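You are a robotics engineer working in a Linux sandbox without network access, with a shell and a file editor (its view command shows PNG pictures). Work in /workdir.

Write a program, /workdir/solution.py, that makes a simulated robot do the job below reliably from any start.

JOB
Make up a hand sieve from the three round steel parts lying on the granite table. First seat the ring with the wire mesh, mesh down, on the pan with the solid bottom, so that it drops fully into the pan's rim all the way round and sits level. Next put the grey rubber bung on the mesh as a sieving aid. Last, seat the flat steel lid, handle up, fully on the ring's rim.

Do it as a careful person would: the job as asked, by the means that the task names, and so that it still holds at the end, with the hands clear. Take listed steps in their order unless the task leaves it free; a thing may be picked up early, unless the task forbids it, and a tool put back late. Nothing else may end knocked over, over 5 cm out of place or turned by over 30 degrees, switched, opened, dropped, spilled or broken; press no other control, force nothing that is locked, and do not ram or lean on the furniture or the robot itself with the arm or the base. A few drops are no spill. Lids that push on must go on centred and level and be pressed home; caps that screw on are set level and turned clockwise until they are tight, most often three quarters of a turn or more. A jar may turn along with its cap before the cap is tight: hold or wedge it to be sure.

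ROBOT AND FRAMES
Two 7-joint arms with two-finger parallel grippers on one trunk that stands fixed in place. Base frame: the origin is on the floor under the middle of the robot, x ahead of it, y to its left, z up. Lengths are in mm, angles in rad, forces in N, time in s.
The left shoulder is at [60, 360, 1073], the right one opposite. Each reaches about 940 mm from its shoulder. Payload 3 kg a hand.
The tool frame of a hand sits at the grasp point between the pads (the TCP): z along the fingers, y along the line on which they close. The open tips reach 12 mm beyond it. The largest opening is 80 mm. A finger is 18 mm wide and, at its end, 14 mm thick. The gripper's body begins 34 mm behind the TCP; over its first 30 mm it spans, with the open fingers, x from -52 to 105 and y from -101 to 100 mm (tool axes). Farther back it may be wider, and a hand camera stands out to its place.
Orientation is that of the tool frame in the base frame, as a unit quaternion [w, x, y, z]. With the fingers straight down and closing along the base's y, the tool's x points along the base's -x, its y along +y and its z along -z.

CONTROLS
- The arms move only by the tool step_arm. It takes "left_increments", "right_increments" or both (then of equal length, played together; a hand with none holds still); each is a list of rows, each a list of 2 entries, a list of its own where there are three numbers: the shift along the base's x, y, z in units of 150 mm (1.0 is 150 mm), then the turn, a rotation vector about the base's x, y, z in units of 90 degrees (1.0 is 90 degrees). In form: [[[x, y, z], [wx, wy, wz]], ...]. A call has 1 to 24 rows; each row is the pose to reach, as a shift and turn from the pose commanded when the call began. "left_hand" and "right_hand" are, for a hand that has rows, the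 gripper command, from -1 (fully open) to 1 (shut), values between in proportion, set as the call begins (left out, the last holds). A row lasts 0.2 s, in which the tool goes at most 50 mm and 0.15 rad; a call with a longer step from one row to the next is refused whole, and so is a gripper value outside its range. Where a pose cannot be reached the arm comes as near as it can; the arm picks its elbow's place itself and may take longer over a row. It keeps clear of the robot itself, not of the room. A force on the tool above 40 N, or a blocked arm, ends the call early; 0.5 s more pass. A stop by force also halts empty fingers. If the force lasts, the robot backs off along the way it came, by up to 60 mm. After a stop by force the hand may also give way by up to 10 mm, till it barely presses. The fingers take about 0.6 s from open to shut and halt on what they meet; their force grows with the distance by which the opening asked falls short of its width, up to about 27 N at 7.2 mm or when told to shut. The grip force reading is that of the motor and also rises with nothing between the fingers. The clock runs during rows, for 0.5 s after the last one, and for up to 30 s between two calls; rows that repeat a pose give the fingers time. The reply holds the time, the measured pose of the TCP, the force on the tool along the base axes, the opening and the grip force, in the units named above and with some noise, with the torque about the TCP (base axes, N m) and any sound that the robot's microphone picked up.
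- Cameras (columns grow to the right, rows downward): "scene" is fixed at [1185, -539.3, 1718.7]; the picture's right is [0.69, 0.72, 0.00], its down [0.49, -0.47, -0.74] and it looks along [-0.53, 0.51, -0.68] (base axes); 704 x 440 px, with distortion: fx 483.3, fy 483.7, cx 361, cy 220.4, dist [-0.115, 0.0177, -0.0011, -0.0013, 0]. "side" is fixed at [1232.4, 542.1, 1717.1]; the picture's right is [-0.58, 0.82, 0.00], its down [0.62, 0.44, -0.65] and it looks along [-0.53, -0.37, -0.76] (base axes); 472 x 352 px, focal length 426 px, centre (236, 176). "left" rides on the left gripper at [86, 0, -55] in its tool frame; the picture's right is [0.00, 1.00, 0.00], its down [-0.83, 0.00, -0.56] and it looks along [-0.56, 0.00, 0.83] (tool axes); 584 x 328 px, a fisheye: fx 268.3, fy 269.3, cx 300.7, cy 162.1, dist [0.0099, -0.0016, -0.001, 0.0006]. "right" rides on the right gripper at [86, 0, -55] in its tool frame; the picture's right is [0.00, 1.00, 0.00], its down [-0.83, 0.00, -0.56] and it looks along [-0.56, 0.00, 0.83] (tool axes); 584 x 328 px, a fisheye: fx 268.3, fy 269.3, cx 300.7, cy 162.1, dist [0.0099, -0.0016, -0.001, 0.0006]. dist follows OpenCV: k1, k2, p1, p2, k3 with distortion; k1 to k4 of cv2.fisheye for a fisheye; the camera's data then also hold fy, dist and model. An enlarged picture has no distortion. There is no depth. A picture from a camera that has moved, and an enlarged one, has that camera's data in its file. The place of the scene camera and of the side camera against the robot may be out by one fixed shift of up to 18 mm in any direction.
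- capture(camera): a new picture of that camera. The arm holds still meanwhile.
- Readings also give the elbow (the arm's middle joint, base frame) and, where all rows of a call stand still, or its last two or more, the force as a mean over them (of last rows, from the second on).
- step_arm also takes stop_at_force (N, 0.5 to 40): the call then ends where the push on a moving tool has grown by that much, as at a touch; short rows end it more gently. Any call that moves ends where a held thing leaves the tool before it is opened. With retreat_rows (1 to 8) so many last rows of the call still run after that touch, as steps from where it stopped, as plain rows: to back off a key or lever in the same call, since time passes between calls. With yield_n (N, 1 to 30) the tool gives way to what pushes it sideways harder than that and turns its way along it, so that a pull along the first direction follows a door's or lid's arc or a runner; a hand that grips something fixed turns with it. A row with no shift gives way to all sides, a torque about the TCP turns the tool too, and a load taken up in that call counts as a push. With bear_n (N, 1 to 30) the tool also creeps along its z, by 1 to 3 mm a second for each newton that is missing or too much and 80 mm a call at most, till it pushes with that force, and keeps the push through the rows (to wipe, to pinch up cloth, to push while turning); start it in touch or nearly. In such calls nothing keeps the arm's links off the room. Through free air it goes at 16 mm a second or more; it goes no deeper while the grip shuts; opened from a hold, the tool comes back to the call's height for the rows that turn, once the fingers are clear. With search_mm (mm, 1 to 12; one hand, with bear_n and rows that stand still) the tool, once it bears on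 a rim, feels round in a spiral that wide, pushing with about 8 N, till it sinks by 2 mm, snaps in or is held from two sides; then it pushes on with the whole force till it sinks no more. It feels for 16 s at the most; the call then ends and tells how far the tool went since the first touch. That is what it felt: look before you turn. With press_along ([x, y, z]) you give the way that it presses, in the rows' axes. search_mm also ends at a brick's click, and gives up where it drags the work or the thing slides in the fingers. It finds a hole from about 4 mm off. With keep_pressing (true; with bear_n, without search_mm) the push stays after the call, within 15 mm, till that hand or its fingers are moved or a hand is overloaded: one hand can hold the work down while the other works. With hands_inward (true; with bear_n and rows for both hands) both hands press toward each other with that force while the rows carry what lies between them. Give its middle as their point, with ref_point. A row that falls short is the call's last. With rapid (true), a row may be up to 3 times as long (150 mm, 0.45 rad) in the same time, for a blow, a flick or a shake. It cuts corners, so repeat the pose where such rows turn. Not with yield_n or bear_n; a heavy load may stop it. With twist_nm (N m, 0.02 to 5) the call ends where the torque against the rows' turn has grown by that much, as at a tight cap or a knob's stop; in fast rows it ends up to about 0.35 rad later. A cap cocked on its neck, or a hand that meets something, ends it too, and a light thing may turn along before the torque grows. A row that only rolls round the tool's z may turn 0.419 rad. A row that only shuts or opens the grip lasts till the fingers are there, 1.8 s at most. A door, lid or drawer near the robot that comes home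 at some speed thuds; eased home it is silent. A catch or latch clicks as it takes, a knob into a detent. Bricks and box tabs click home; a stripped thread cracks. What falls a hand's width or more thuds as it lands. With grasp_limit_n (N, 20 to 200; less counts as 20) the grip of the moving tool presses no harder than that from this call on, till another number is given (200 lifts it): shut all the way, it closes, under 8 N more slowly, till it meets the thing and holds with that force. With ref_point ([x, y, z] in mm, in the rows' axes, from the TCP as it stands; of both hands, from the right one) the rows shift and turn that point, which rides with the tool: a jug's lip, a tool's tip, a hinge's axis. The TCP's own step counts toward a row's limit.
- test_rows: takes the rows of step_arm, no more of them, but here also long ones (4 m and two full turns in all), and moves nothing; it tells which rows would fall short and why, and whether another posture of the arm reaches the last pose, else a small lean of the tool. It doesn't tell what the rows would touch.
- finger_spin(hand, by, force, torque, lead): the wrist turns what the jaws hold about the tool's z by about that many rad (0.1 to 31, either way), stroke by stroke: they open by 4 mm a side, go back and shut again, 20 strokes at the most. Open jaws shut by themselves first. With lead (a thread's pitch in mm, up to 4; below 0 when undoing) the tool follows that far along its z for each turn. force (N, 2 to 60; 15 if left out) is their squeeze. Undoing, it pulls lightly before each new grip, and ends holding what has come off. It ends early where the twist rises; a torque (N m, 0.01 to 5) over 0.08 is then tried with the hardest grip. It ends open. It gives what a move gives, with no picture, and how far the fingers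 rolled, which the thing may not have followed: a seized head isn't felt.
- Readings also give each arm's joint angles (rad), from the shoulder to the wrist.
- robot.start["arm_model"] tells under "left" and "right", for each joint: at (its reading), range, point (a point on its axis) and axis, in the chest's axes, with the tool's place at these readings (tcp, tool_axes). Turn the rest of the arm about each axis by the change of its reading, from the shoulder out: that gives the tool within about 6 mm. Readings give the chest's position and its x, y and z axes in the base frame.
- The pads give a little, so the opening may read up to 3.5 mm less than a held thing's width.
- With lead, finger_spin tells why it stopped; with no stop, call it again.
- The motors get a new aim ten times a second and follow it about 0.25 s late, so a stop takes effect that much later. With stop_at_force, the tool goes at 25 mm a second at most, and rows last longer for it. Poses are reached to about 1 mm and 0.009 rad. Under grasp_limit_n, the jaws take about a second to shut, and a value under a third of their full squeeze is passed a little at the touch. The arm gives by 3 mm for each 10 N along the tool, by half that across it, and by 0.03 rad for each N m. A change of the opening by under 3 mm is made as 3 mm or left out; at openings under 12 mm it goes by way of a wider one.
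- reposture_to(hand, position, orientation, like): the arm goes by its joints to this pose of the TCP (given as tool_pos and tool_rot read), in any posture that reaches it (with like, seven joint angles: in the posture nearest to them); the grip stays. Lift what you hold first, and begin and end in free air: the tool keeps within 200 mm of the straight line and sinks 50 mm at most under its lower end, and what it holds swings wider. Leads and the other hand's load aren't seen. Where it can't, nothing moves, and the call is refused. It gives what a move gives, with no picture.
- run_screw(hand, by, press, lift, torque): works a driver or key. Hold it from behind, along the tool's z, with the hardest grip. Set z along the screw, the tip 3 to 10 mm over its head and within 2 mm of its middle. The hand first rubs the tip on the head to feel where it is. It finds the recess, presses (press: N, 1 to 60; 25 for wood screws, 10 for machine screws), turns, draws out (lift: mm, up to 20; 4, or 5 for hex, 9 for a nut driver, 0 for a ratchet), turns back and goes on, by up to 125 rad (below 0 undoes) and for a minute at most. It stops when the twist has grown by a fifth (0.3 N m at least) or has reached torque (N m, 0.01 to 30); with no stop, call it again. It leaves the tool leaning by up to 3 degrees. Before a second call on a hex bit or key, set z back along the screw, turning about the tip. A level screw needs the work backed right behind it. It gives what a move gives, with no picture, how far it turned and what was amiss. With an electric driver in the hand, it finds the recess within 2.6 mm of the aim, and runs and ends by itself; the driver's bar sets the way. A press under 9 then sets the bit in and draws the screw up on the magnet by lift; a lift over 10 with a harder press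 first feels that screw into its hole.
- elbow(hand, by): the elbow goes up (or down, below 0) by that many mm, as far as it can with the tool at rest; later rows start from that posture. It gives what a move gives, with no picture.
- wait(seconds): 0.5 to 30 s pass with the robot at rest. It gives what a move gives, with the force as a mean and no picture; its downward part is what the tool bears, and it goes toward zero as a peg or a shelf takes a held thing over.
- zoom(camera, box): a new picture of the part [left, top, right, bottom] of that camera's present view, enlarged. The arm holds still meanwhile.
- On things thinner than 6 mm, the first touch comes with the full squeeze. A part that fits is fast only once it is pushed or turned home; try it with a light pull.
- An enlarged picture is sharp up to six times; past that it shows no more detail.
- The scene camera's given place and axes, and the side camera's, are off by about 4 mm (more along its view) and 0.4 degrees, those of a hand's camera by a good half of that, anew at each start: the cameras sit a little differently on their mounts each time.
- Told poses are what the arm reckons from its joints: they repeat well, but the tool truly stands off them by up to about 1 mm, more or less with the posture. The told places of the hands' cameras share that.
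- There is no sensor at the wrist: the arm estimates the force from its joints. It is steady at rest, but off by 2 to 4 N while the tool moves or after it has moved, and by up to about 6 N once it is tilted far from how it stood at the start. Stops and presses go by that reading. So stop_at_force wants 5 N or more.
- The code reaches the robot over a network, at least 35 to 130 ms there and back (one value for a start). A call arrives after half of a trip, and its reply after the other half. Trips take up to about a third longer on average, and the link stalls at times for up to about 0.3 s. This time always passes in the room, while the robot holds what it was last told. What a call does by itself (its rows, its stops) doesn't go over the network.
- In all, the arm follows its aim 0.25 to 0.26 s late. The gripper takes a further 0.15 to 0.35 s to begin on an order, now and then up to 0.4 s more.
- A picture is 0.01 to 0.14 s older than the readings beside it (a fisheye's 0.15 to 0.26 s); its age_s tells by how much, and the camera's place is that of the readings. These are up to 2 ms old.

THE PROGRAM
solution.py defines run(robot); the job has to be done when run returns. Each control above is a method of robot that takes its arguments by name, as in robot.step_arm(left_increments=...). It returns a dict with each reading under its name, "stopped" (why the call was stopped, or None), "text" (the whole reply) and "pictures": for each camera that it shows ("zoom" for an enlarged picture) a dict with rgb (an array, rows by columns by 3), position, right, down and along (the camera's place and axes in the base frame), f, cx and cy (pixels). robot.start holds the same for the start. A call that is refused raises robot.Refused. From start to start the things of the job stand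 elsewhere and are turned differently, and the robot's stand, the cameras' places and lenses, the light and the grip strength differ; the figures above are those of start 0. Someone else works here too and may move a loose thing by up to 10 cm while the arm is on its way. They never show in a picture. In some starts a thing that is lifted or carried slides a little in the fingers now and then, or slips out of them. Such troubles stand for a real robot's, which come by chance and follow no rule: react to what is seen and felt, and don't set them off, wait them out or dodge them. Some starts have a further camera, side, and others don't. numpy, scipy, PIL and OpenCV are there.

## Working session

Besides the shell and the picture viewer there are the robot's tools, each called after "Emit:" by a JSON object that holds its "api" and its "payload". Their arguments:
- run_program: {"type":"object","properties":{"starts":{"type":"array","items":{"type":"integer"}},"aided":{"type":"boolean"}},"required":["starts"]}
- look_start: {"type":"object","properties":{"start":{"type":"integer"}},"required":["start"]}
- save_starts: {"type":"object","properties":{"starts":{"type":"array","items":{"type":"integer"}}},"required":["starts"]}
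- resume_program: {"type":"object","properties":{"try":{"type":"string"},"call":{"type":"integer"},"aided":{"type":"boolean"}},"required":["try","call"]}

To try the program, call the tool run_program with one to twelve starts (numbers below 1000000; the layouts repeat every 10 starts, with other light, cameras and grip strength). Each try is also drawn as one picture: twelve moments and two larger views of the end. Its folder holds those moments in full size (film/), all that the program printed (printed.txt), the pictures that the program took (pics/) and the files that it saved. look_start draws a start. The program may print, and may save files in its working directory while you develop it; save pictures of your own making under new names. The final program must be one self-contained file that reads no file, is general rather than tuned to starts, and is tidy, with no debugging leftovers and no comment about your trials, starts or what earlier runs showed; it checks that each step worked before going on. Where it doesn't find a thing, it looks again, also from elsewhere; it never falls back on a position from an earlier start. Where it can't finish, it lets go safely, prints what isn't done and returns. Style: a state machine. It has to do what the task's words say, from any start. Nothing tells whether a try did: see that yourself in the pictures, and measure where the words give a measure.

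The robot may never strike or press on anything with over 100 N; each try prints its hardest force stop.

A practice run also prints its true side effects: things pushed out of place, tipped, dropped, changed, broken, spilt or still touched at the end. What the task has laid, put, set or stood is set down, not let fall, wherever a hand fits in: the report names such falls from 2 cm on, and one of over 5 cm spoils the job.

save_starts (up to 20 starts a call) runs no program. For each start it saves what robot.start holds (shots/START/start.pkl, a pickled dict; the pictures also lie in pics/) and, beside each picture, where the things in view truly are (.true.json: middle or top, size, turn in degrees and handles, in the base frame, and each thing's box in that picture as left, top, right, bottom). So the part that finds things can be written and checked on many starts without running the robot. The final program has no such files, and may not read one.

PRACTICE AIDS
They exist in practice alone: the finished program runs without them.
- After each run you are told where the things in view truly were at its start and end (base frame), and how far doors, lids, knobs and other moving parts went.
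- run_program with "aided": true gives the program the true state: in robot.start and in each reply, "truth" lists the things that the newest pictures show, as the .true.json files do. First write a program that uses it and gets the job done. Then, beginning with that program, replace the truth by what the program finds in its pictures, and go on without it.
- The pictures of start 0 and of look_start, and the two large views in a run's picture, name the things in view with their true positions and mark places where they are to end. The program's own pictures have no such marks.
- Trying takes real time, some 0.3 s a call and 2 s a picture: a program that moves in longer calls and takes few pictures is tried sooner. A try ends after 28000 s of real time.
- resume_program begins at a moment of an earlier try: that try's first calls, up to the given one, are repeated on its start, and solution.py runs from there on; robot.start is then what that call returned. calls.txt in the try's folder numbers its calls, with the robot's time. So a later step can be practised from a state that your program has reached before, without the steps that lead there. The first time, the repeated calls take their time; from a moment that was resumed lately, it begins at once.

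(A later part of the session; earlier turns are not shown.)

View /workdir/v/scene.png

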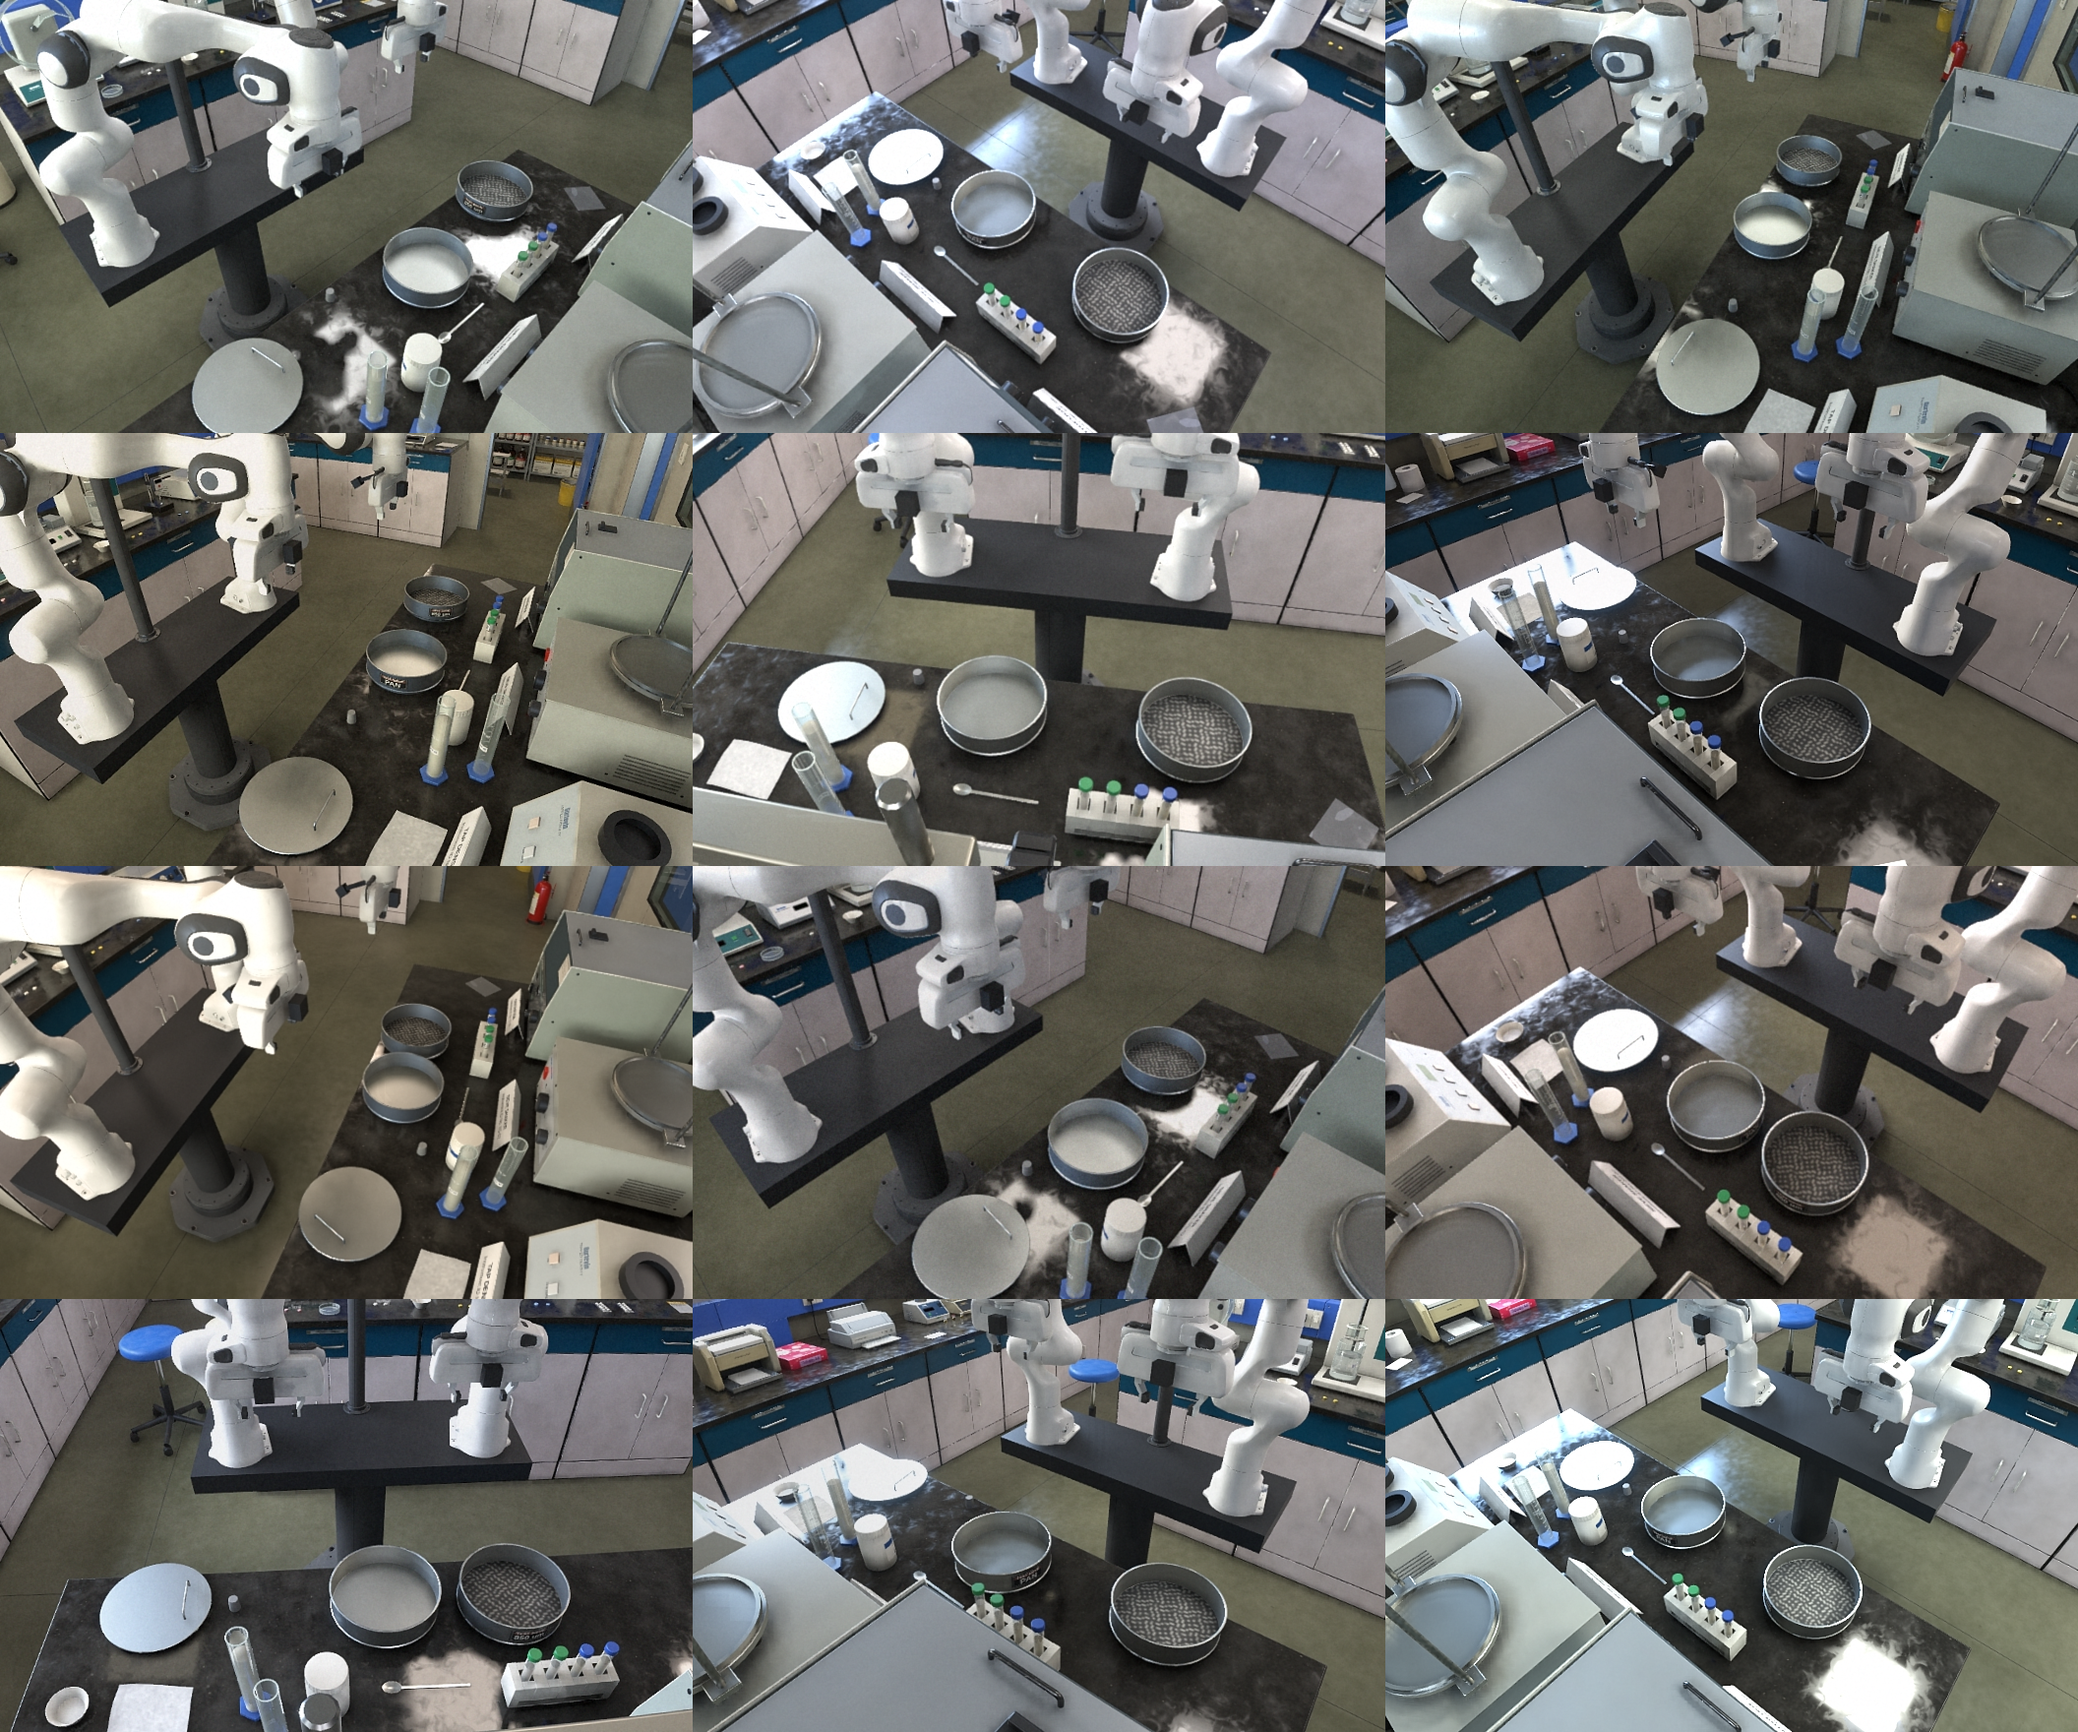

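View /workdir/v/right.png

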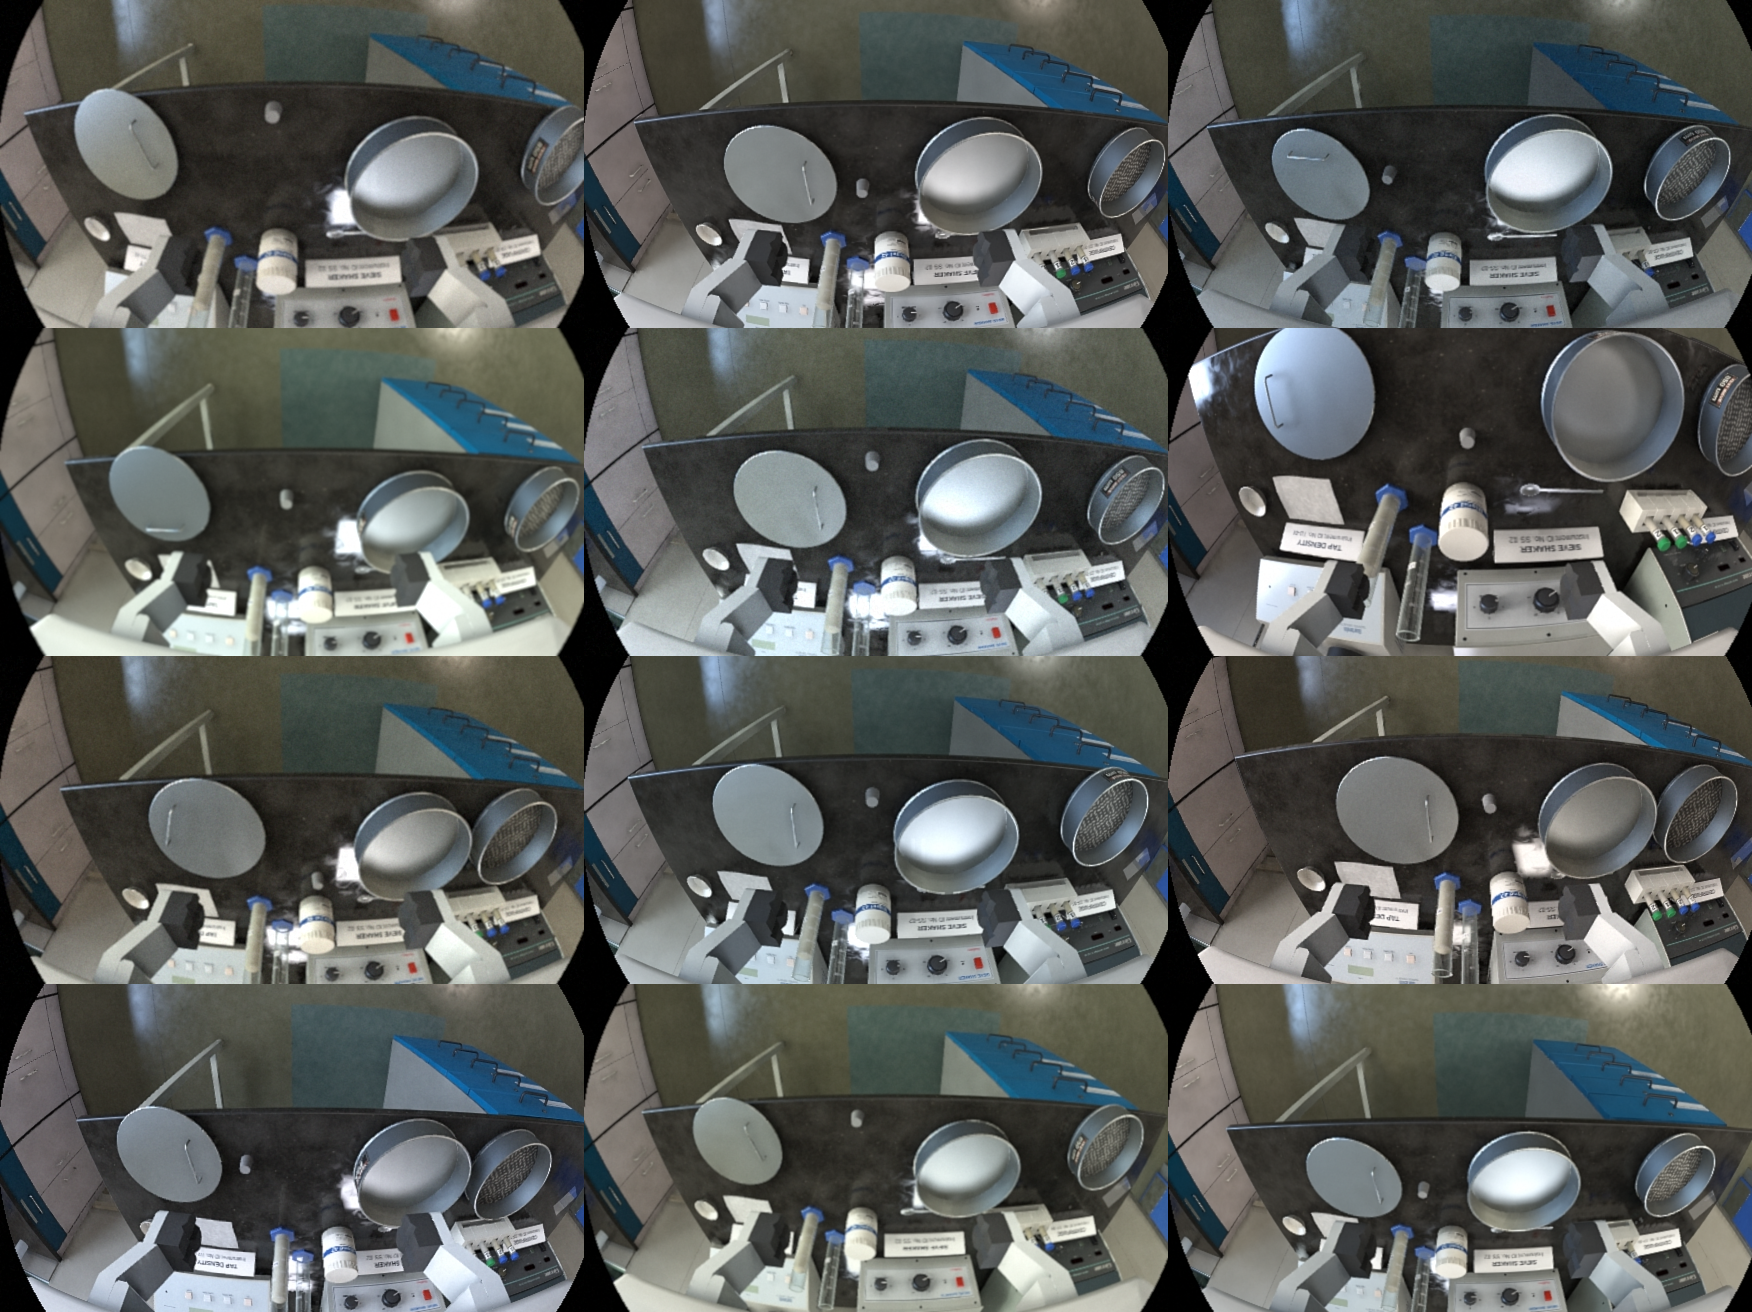

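```bash
mkdir -p /workdir/dev; cd /workdir; cat > dev/base.py <<'EOF'
import math, pickle
import numpy as np, cv2
from scipy.spatial.transform import Rotation as Rot
DOWN=np.array([[-1.,0,0],[0,1,0],[0,0,-1]])
def Rz(a): return Rot.from_rotvec([0,0,a]).as_matrix()
def Ry(a): return Rot.from_rotvec([0,a,0]).as_matrix()
def Rx(a): return Rot.from_rotvec([a,0,0]).as_matrix()
def q2m(q): return Rot.from_quat([q[1],q[2],q[3],q[0]]).as_matrix()
class B:
    def __init__(s,robot):
        s.r=robot; s.last=robot.start; s.n=0; s.shots=[]; s.truth={}
        s.upd(robot.start)
    def upd(s,r):
        if 'left_tool_pos' in r: s.last=r
        for t in r.get('truth',[]) or []:
            if isinstance(t,dict): s.truth[t['name']]=t
        return r
    def pose(s,h): return np.array(s.last[h+'_tool_pos'],float), q2m(s.last[h+'_tool_rot'])
    def rows(s,h,p,R,n):
        p0,R0=s.pose(h)
        d=np.array(p,float)-p0; w=Rot.from_matrix(R@R0.T).as_rotvec() if R is not None else np.zeros(3)
        return [[list(d*(i+1)/n/150),list(w*(i+1)/n/(math.pi/2))] for i in range(n)]
    def go(s,h,p,R=None,step=40,turn=0.13,grip=None,hold=0,**kw):
        while True:
            p0,R0=s.pose(h)
            if R is None: R=R0
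            d=np.linalg.norm(np.array(p)-p0); w=np.linalg.norm(Rot.from_matrix(R@R0.T).as_rotvec())
            n=max(1,int(math.ceil(max(d/step,w/turn))))
            rows=s.rows(h,p,R,n); 
            more=n>24-hold
            rows=rows[:24-hold]+[rows[-1]]*(0 if more else hold)
            a={h+'_increments':[[[float(x) for x in r[0]],[float(x) for x in r[1]]] for r in rows]}
            if grip is not None: a[h+'_hand']=grip
            r=s.upd(s.r.step_arm(**a,**kw))
            if not more or r['stopped']: break
        s.show(h,'go')
        return r
    def show(s,h,tag=''):
        r=s.last
        print(tag,h,'t',r['time_s'],r[h+'_tool_pos'],r[h+'_tool_rot'],'F',r[h+'_ft_force'],'M',r[h+'_moment'],'w',r[h+'_gripper_width'],r[h+'_gripper_force'],'stop',r['stopped'])
    def grip(s,h,g,n=4,**kw):
        r=s.upd(s.r.step_arm(**{h+'_increments':[[[0,0,0],[0,0,0]]]*n,h+'_hand':g},**kw)); s.show(h,'grip'); return r
    def wait(s,h,t=1):
        r=s.upd(s.r.wait(seconds=t)); s.show(h,'wait'); return r
    def cap(s,c,tag=''):
        r=s.upd(s.r.capture(camera=c)); p=r['pictures'][c]; s.keep(p,c,tag,r); return p
    def zoom(s,c,box,tag=''):
        r=s.upd(s.r.zoom(camera=c,box=[int(b) for b in box])); p=r['pictures']['zoom']; s.keep(p,c,tag,r); return p
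    def keep(s,p,c,tag,r):
        s.shots.append(dict(pic=p,cam=c,tag=tag,read={k:v for k,v in r.items() if k!='pictures'}))
        pickle.dump(s.shots,open('shots.pkl','wb'))
def project(p,X):
    X=np.atleast_2d(X)-p['position']; x=X@p['right']; y=X@p['down']; z=X@p['along']
    m=p.get('model')
    if m=='fisheye':
        r=np.hypot(x,y); t=np.arctan2(r,z); k=p['dist']; td=t*(1+k[0]*t**2+k[1]*t**4+k[2]*t**6+k[3]*t**8); u=x*td/np.maximum(r,1e-9); v=y*td/np.maximum(r,1e-9)
    else:
        u=x/z; v=y/z
        if m=='radial':
            k1,k2,p1,p2,k3=p['dist']; r2=u*u+v*v; g=1+k1*r2+k2*r2**2+k3*r2**3
            u,v=u*g+2*p1*u*v+p2*(r2+2*u*u), v*g+p1*(r2+2*v*v)+2*p2*u*v
    return np.stack([p['f']*u+p['cx'],p.get('fy',p['f'])*v+p['cy']],1)
def boxat(p,X,w):
    u,v=project(p,X)[0]; H,W=p['rgb'].shape[:2]; h=w*H/W
    u=np.clip(u,w/2,W-w/2); v=np.clip(v,h/2,H-h/2)
    return [u-w/2,v-h/2,u+w/2,v+h/2]
EOF
cat > dev/e1.py <<'EOF'
def run(robot):
    b=B(robot)
    print(robot.start.get('truth'))
    T=b.truth
    ring=np.array(T['test sieve']['centre']); lid=np.array(T['sieve lid']['centre']); pan=np.array(T['receiver pan']['centre']); bung=np.array(T['rubber bung']['centre'])
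    hd=np.array(T['sieve lid']['handles'][0])
    r=b.go('left',[ring[0]-60,ring[1],1080],DOWN); print(r['text']); print(list(r), list(r['pictures']))
    p=b.cap('left','ring'); b.zoom('left',boxat(p,[ring[0]-100,ring[1],900],140),'ringz')
    b.go('right',[lid[0]-60,lid[1],1060],DOWN)
    p=b.cap('right','lid'); b.zoom('right',boxat(p,hd,160),'lidz')
    # low side views
    b.go('left',[ring[0]-200,ring[1],1000],DOWN)
    b.go('left',[ring[0]-180,ring[1],900],Ry(-0.6)@DOWN)
    p=b.cap('left','ringlow'); b.zoom('left',boxat(p,[ring[0]-100,ring[1],900],200),'ringlowz')
    b.go('left',[ring[0]-200,ring[1],1020],DOWN)
    b.go('right',[lid[0]-200,lid[1]+50,1000],DOWN)
    b.go('right',[lid[0]-180,lid[1]+50,890],Ry(-0.6)@DOWN)
    p=b.cap('right','lidlow'); b.zoom('right',boxat(p,hd,160),'lidlowz')
    b.go('right',[lid[0]-200,lid[1]+50,1020],DOWN)
    # grasp ring at side toward +y
    g=ring+[0,100,0]
    b.go('left',[g[0],g[1],1000],DOWN,grip=0)
    b.wait('left')
    b.go('left',[g[0],g[1],908],DOWN,step=20)
    b.cap('left','pre')
    b.wait('left')
    b.grip('left',1)
    b.cap('left','shut')
    b.go('left',[g[0],g[1],1000],DOWN,step=15)
    b.wait('left'); b.cap('left','lifted'); p=b.cap('scene'); print(b.truth['test sieve'])
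    b.zoom('scene',boxat(p,[ring[0],ring[1],990],150),'ringheld')
    b.wait('left',5); p=b.cap('scene'); print(b.truth['test sieve'])
    b.go('left',[g[0],g[1],908],DOWN,step=15)
    b.grip('left',0)
    b.go('left',[g[0],g[1],1050],DOWN)
    # lid
    d=(hd-lid)[:2]; a=math.atan2(d[1],d[0])-math.pi/2; a=(a+math.pi/2)%math.pi-math.pi/2
    R=Rz(a)@DOWN
    b.go('right',[hd[0],hd[1],1000],R,grip=0)
    b.go('right',[hd[0],hd[1],898],R,step=20)
    b.wait('right'); b.cap('right','pre')
    b.grip('right',1)
    b.go('right',[hd[0],hd[1],1000],R,step=15)
    b.wait('right'); b.cap('right','lifted'); p=b.cap('scene'); print(b.truth['sieve lid'])
    b.zoom('scene',boxat(p,[lid[0],lid[1],990],200),'lidheld')
    b.wait('right',5); p=b.cap('scene'); print(b.truth['sieve lid'])
    b.go('right',[hd[0],hd[1],898],R,step=15)
    b.grip('right',0)
    b.go('right',[hd[0],hd[1],1050],R)
EOF
cat dev/base.py dev/e1.py > solution.py
```

```text
(no output)
```

Emit:
{"api": "run_program", "payload": {"starts": [0], "aided": true}}

```text
start 0: the program ran to its end; ended at 65 s after 48 calls; force stops 1, the hardest at 56 N; side effects: none; picture: runs/002_start0/film.png
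truly, at the start (base frame, mm): test sieve middle [724.0, 441.0, 900.0], turned 1.0 degrees; pan sieve rim top [777.0, 91.0, 922.0], turned 143.0 degrees; rubber bung middle [673.0, -115.0, 883.0], turned -97.0 degrees; sieve lid middle [728.0, -375.0, 886.0], turned -168.0 degrees; 850 micron sieve rim top [724.0, 441.0, 922.0], turned -83.0 degrees; receiver pan middle [777.0, 91.0, 900.0], turned 163.0 degrees; screw cap middle [938.0, -120.0, 965.0], turned -97.0 degrees; sample jar middle [938.0, -120.0, 920.0], turned -97.0 degrees; measuring cylinder middle [935.0, -240.0, 970.0], turned -86.0 degrees; lab spoon middle [920.0, 45.0, 872.0], turned -92.0 degrees
truly, at the end (base frame, mm): test sieve middle [722.0, 446.0, 900.0], turned 0.0 degrees; pan sieve rim top [777.0, 91.0, 922.0], turned 143.0 degrees; rubber bung middle [673.0, -115.0, 883.0], turned -97.0 degrees; sieve lid middle [727.0, -374.0, 886.0], turned -168.0 degrees; 850 micron sieve rim top [722.0, 446.0, 922.0], turned -84.0 degrees; measuring cylinder middle [935.0, -240.0, 970.0], turned -86.0 degrees; small plastic bag middle [910.0, 643.0, 870.0], its own corners [[897.0, 707.0, 870.0], [844.0, 640.0, 870.0], [923.0, 579.0, 870.0], [976.0, 646.0, 870.0]], 100% lying open; lint free wipe middle [941.0, -414.0, 871.0], its own corners [[996.0, -349.0, 871.0], [897.0, -348.0, 871.0], [889.0, -477.0, 872.0], [987.0, -478.0, 871.0]], 100% lying open; screw cap middle [938.0, -120.0, 965.0], turned -97.0 degrees; sample jar middle [938.0, -120.0, 920.0], turned -97.0 degrees; centrifuge tube middle [945.0, 323.0, 934.0], turned -93.0 degrees; measuring cylinder middle [1020.0, -195.0, 970.0], turned -95.0 degrees; tent sign middle [1031.0, 485.0, 896.0], turned -90.0 degrees; blue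 pedestal top drawer middle [831.0, 425.0, 728.0], slid to 0.0 (shut 0.0, open 400.0); centrifuge tube middle [945.0, 281.0, 934.0], turned -98.0 degrees; tent sign middle [1034.0, -404.0, 896.0], turned -94.0 degrees
truly, parts that move: blue pedestal top drawer slides from 0 (shut) to 400 (open) mm: 0 at the start, 0 to 0 on the way, 0 at the end; blue pedestal second drawer slides from 0 (shut) to 400 (open) mm: 0 at the start, 0 to 0 on the way, 0 at the end; centrifuge speed knob turns from 0 (shut) to 210 (open) degrees: 0 at the start, 0 to 0 on the way, 0 at the end; centrifuge start button slides from 0 (shut) to 2 (open) mm: -0 at the start, -0 to -0 on the way, -0 at the end
, 'foot_top_z': [870.0, 930.0]}
wait left t 36.1 [724.0, 540.5, 975.5] [0.0, 0.002, 1.0, 0.0] F [0.2, 2.1, -2.6] M [-0.27, -0.02, 0.08] w 0.0 21.2 stop None
{'name': 'test sieve', 'centre': [722.0, 446.0, 900.0], 'size': [205.0, 204.0, 60.0], 'yaw': 0.0, 'tilt': 0, 'foot_top_z': [870.0, 930.0]}
go left t 37.9 [725.2, 543.5, 943.2] [0.004, 0.001, 1.0, 0.002] F [0.0, -0.2, 3.8] M [-0.03, 0.15, 0.05] w 0.0 21.2 stop stopped in row 5 (left hand): the force on the tool passed its limit at 56 N (the readings are from after the stop); the commanded pose is now the measured one
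grip left t 40.1 [725.2, 543.5, 943.3] [0.004, 0.001, 1.0, 0.002] F [0.6, -0.1, -0.8] M [0.03, 0.14, 0.03] w 40.0 0.1 stop None
go left t 41.5 [723.6, 540.9, 1048.6] [0.0, 0.001, 1.0, 0.003] F [1.1, 1.1, -1.0] M [-0.17, 0.13, 0.17] w 40.0 0.1 stop None
go right t 43.8 [715.3, -316.5, 1001.5] [0.001, -0.109, 0.994, 0.0] F [-1.0, 1.5, 1.7] M [-0.03, -0.26, 0.03] w 40.0 0.1 stop None
go right t 46.4 [715.0, -315.6, 897.1] [0.0, -0.108, 0.994, 0.0] F [-0.6, 1.3, 1.9] M [0.01, -0.16, 0.02] w 40.0 0.0 stop None
wait right t 48.0 [715.0, -315.6, 897.1] [0.0, -0.108, 0.994, 0.0] F [-0.6, 1.3, 1.8] M [0.0, -0.15, 0.03] w 40.0 0.0 stop None
grip right t 50.0 [715.4, -315.1, 897.3] [0.0, -0.108, 0.994, 0.0] F [-0.3, -0.1, 1.4] M [0.06, -0.25, -0.06] w 3.2 27.3 stop None
go right t 52.0 [714.9, -316.0, 999.9] [-0.001, -0.108, 0.994, 0.002] F [0.0, -0.2, -1.3] M [0.21, -0.14, 0.05] w 3.2 27.1 stop None
wait right t 53.6 [714.9, -316.2, 999.8] [0.0, -0.108, 0.994, 0.002] F [0.1, -0.2, -0.9] M [0.21, -0.1, 0.05] w 3.2 27.3 stop None
{'name': 'sieve lid', 'centre': [726.0, -369.0, 973.0], 'size': [212.0, 212.0, 33.0], 'yaw': -167.0, 'tilt': 16, 'foot_top_z': [928.0, 1017.0], 'handles': [[714.0, -316.0, 1002.0]]}
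wait right t 59.5 [714.9, -316.2, 999.8] [0.0, -0.108, 0.994, 0.002] F [0.0, -0.2, -0.8] M [0.2, -0.12, 0.04] w 3.2 27.0 stop None
{'name': 'sieve lid', 'centre': [726.0, -369.0, 973.0], 'size': [212.0, 212.0, 33.0], 'yaw': -167.0, 'tilt': 16, 'foot_top_z': [928.0, 1017.0], 'handles': [[714.0, -316.0, 1002.0]]}
go right t 61.6 [714.7, -315.3, 898.4] [-0.001, -0.108, 0.994, -0.004] F [0.0, 1.1, 1.5] M [0.01, -0.03, 0.2] w 3.2 27.0 stop None
grip right t 63.4 [714.6, -315.3, 898.4] [-0.001, -0.108, 0.994, -0.004] F [0.0, 0.4, 1.6] M [0.05, -0.13, 0.21] w 40.3 0.0 stop None
go right t 64.8 [715.5, -315.9, 1049.7] [0.0, -0.109, 0.994, 0.002] F [1.7, 0.3, -0.4] M [0.09, 0.1, -0.03] w 40.3 0.0 stop None
```

```bash
cd /workdir; ls runs/002_start0 runs/002_start0/pics; cut -c1-260 runs/002_start0/printed.txt | head -48
```

```text
runs/002_start0:
calls.txt
film
film.png
pics
printed.txt
shots.pkl
solution.py

runs/002_start0/pics:
000_left.json
000_left.png
000_right.json
000_right.png
000_scene.json
000_scene.png
000_side.json
000_side.png
002_left.json
002_left.png
003_zoom.json
003_zoom.png
005_right.json
005_right.png
006_zoom.json
006_zoom.png
010_left.json
010_left.png
011_zoom.json
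011_zoom.png
017_right.json
017_right.png
018_zoom.json
018_zoom.png
024_left.json
024_left.png
028_left.json
028_left.png
031_left.json
031_left.png
032_scene.json
032_scene.png
033_zoom.json
033_zoom.png
036_scene.json
036_scene.png
045_right.json
045_right.png
050_right.json
050_right.png
051_scene.json
051_scene.png
052_zoom.json
052_zoom.png
055_scene.json
055_scene.png
[{'name': 'test sieve', 'centre': [724.0, 441.0, 900.0], 'size': [205.0, 204.0, 60.0], 'yaw': 1.0, 'tilt': 0, 'foot_top_z': [870.0, 930.0]}, {'name': 'pan sieve rim', 'top': [777.0, 91.0, 922.0], 'size': [194.0, 194.0], 'yaw': 143.0}, {'name': 'rubber bung', '
go left t 2.0 [663.8, 441.7, 1079.6] [-0.003, -0.002, 1.0, -0.001] F [1.4, 0.8, -0.7] M [-0.28, 0.35, 0.19] w 80.0 0.0 stop None
time_s: 2.0
left_tool_pos: [663.8, 441.7, 1079.6]
left_tool_rot: [-0.003, -0.002, 1.0, -0.001]
left_ft_force: [1.4, 0.8, -0.7]
left_moment: [-0.28, 0.35, 0.19]
left_gripper_width: 80.0
left_gripper_force: 0.0
left_joint angles: [-0.002, 0.185, -0.143, 1.81, 0.03, 1.154, -0.152]
left_elbow: [197.8, 372.0, 1369.1]
right_tool_pos: [614.7, -79.1, 1154.4]
right_tool_rot: [0.0, 0.0, 1.0, 0.0]
right_ft_force: [-0.8, -0.4, 1.4]
right_moment: [0.17, -0.14, -0.06]
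right_gripper_width: 80.0
right_gripper_force: 0.0
right_joint angles: [0.393, 0.192, 0.086, 1.606, -0.016, 1.344, 0.48]
right_elbow: [187.9, -299.9, 1367.0]
left joints allow a turn about the tool's z of: [3.491, -2.269]
chest position: [-0.2, -0.1, 1073.2]
chest axes: [[1.0, 0.0, 0.0002], [0.0, 1.0, 0.0002], [-0.0002, -0.0002, 1.0]]
['stopped', 'text', 'time_s', 'left_tool_pos', 'left_tool_rot', 'left_ft_force', 'left_moment', 'left_gripper_width', 'left_gripper_force', 'left_joint angles', 'left_elbow', 'right_tool_pos', 'right_tool_rot', 'right_ft_force', 'right_moment', 'right_gripper_
go right t 4.4 [668.4, -375.2, 1059.6] [-0.001, 0.0, 1.0, 0.002] F [0.8, 0.5, 3.5] M [0.14, -0.04, 0.16] w 80.0 0.1 stop None
go left t 6.2 [524.0, 440.6, 1000.2] [0.002, 0.003, 1.0, 0.0] F [2.6, 0.6, -1.3] M [-0.21, 0.3, 0.06] w 80.0 0.0 stop None
go left t 9.8 [544.3, 441.6, 900.3] [0.293, 0.0, 0.956, -0.001] F [0.9, 2.9, -1.2] M [-0.17, 0.13, 0.07] w 80.0 0.0 stop None
go left t 11.6 [523.9, 440.4, 1020.1] [0.003, 0.001, 1.0, 0.001] F [0.6, 2.4, -3.0] M [-0.34, 0.2, 0.14] w 80.0 0.1 stop None
go right t 13.2 [528.0, -325.1, 999.6] [0.001, 0.0, 1.0, 0.0] F [1.7, 1.0, 1.3] M [-0.05, 0.02, 0.02] w 80.0 0.1 stop None
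go right t 16.6 [547.9, -324.7, 890.4] [0.295, 0.001, 0.956, -0.002] F [-2.2, 2.5, -1.5] M [0.02, -0.4, 0.03] w 80.0 0.0 stop None
go right t 18.6 [527.3, -326.2, 1020.0] [0.003, 0.0, 1.0, 0.005] F [-1.1, 0.2, -0.3] M [0.15, -0.25, 0.02] w 80.0 0.1 stop None
go left t 20.4 [724.3, 540.9, 1000.4] [-0.002, -0.002, 1.0, 0.0] F [0.2, 0.7, 0.0] M [-0.22, 0.09, 0.05] w 40.0 0.1 stop None
wait left t 22.0 [724.1, 541.6, 999.9] [-0.001, -0.002, 1.0, 0.0] F [-0.8, 0.7, -0.9] M [-0.16, 0.0, 0.08] w 40.0 0.1 stop None
go left t 23.6 [723.6, 541.5, 907.9] [-0.001, -0.003, 1.0, 0.0] F [0.3, 2.0, -0.5] M [-0.25, 0.15, 0.09] w 40.0 0.1 stop None
wait left t 25.3 [723.8, 541.2, 908.2] [-0.001, -0.002, 1.0, 0.0] F [0.6, 2.3, -1.1] M [-0.29, 0.19, 0.1] w 40.0 0.0 stop None
grip left t 27.1 [724.2, 541.0, 907.7] [0.0, -0.004, 1.0, -0.001] F [-0.4, 0.7, 1.0] M [-0.32, 0.22, 0.21] w 3.8 27.3 stop None
go left t 28.6 [723.7, 540.4, 976.0] [0.001, 0.002, 1.0, 0.0] F [0.8, 1.1, -2.7] M [-0.1, 0.22, -0.13] w 0.0 21.5 stop stopped in row 6 (left hand): the held thing left the tool; the commanded pose is now the measured one
wait left t 30.2 [724.0, 540.5, 975.5] [0.0, 0.002, 1.0, 0.0] F [0.2, 2.2, -2.6] M [-0.27, -0.01, 0.09] w 0.0 21.0 stop None
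{'name': 'test sieve', 'centre': [722.0, 446.0, 900.0], 'size': [205.0, 204.0, 60.0], 'yaw': 0.0, 'tilt': 0, 'foot_top_z': [870.0, 930.0]}
wait left t 36.1 [724.0, 540.5, 975.5] [0.0, 0.002, 1.0, 0.0] F [0.2, 2.1, -2.6] M [-0.27, -0.02, 0.08] w 0.0 21.2 stop None
{'name': 'test sieve', 'centre': [722.0, 446.0, 900.0], 'size': [205.0, 204.0, 60.0], 'yaw': 0.0, 'tilt': 0, 'foot_top_z': [870.0, 930.0]}
go left t 37.9 [725.2, 543.5, 943.2] [0.004, 0.001, 1.0, 0.002] F [0.0, -0.2, 3.8] M [-0.03, 0.15, 0.05] w 0.0 21.2 stop stopped in row 5 (left hand): the force on the tool passed its limit at 56 N (the readings are from after the stop); the commanded pose is 
grip left t 40.1 [725.2, 543.5, 943.3] [0.004, 0.001, 1.0, 0.002] F [0.6, -0.1, -0.8] M [0.03, 0.14, 0.03] w 40.0 0.1 stop None
go left t 41.5 [723.6, 540.9, 1048.6] [0.0, 0.001, 1.0, 0.003] F [1.1, 1.1, -1.0] M [-0.17, 0.13, 0.17] w 40.0 0.1 stop None
go right t 43.8 [715.3, -316.5, 1001.5] [0.001, -0.109, 0.994, 0.0] F [-1.0, 1.5, 1.7] M [-0.03, -0.26, 0.03] w 40.0 0.1 stop None
go right t 46.4 [715.0, -315.6, 897.1] [0.0, -0.108, 0.994, 0.0] F [-0.6, 1.3, 1.9] M [0.01, -0.16, 0.02] w 40.0 0.0 stop None
wait right t 48.0 [715.0, -315.6, 897.1] [0.0, -0.108, 0.994, 0.0] F [-0.6, 1.3, 1.8] M [0.0, -0.15, 0.03] w 40.0 0.0 stop None
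grip right t 50.0 [715.4, -315.1, 897.3] [0.0, -0.108, 0.994, 0.0] F [-0.3, -0.1, 1.4] M [0.06, -0.25, -0.06] w 3.2 27.3 stop None
go right t 52.0 [714.9, -316.0, 999.9] [-0.001, -0.108, 0.994, 0.002] F [0.0, -0.2, -1.3] M [0.21, -0.14, 0.05] w 3.2 27.1 stop None
```

```bash
cd /workdir; cat > dev/mont.py <<'EOF'
import sys,cv2,numpy as np
out=sys.argv[1]; cols=int(sys.argv[2]); W=int(sys.argv[3]); fs=sys.argv[4:]
ims=[]
for f in fs:
    i=cv2.imread(f); h=int(i.shape[0]*W/i.shape[1]); i=cv2.resize(i,(W,h),interpolation=cv2.INTER_AREA if W<i.shape[1] else cv2.INTER_CUBIC)
    cv2.putText(i,f.split('/')[-1][:-4],(3,14),0,0.5,(0,255,255),1); ims.append(i)
H=max(i.shape[0] for i in ims)
ims=[cv2.copyMakeBorder(i,0,H-i.shape[0],0,0,0) for i in ims]
while len(ims)%cols: ims.append(np.zeros_like(ims[0]))
cv2.imwrite(out,np.vstack([np.hstack(ims[r:r+cols]) for r in range(0,len(ims),cols)]))
EOF
cd runs/002_start0/pics; cat 003_zoom.json; python3 -c "import cv2; print(cv2.imread('003_zoom.png').shape)"; python3 ../../../dev/mont.py ../../../v/a.png 2 700 002_left.png 003_zoom.png 005_right.png 006_zoom.png 010_left.png 011_zoom.png 017_right.png 018_zoom.png;  python3 ../../../dev/mont.py ../../../v/b.png 3 520 024_left.png 028_left.png 031_left.png 045_right.png 050_right.png 052_zoom.png
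```

```text
{"position": [578.6, 441.2, 1133.7], "right": [-0.0039, 1.0, -0.0014], "down": [0.8297, 0.004, 0.5581], "along": [0.5581, 0.0011, -0.8297], "f": 981.5, "cx": 294.9, "cy": 728.3, "age_s": 0.167}(584, 584, 3)
```

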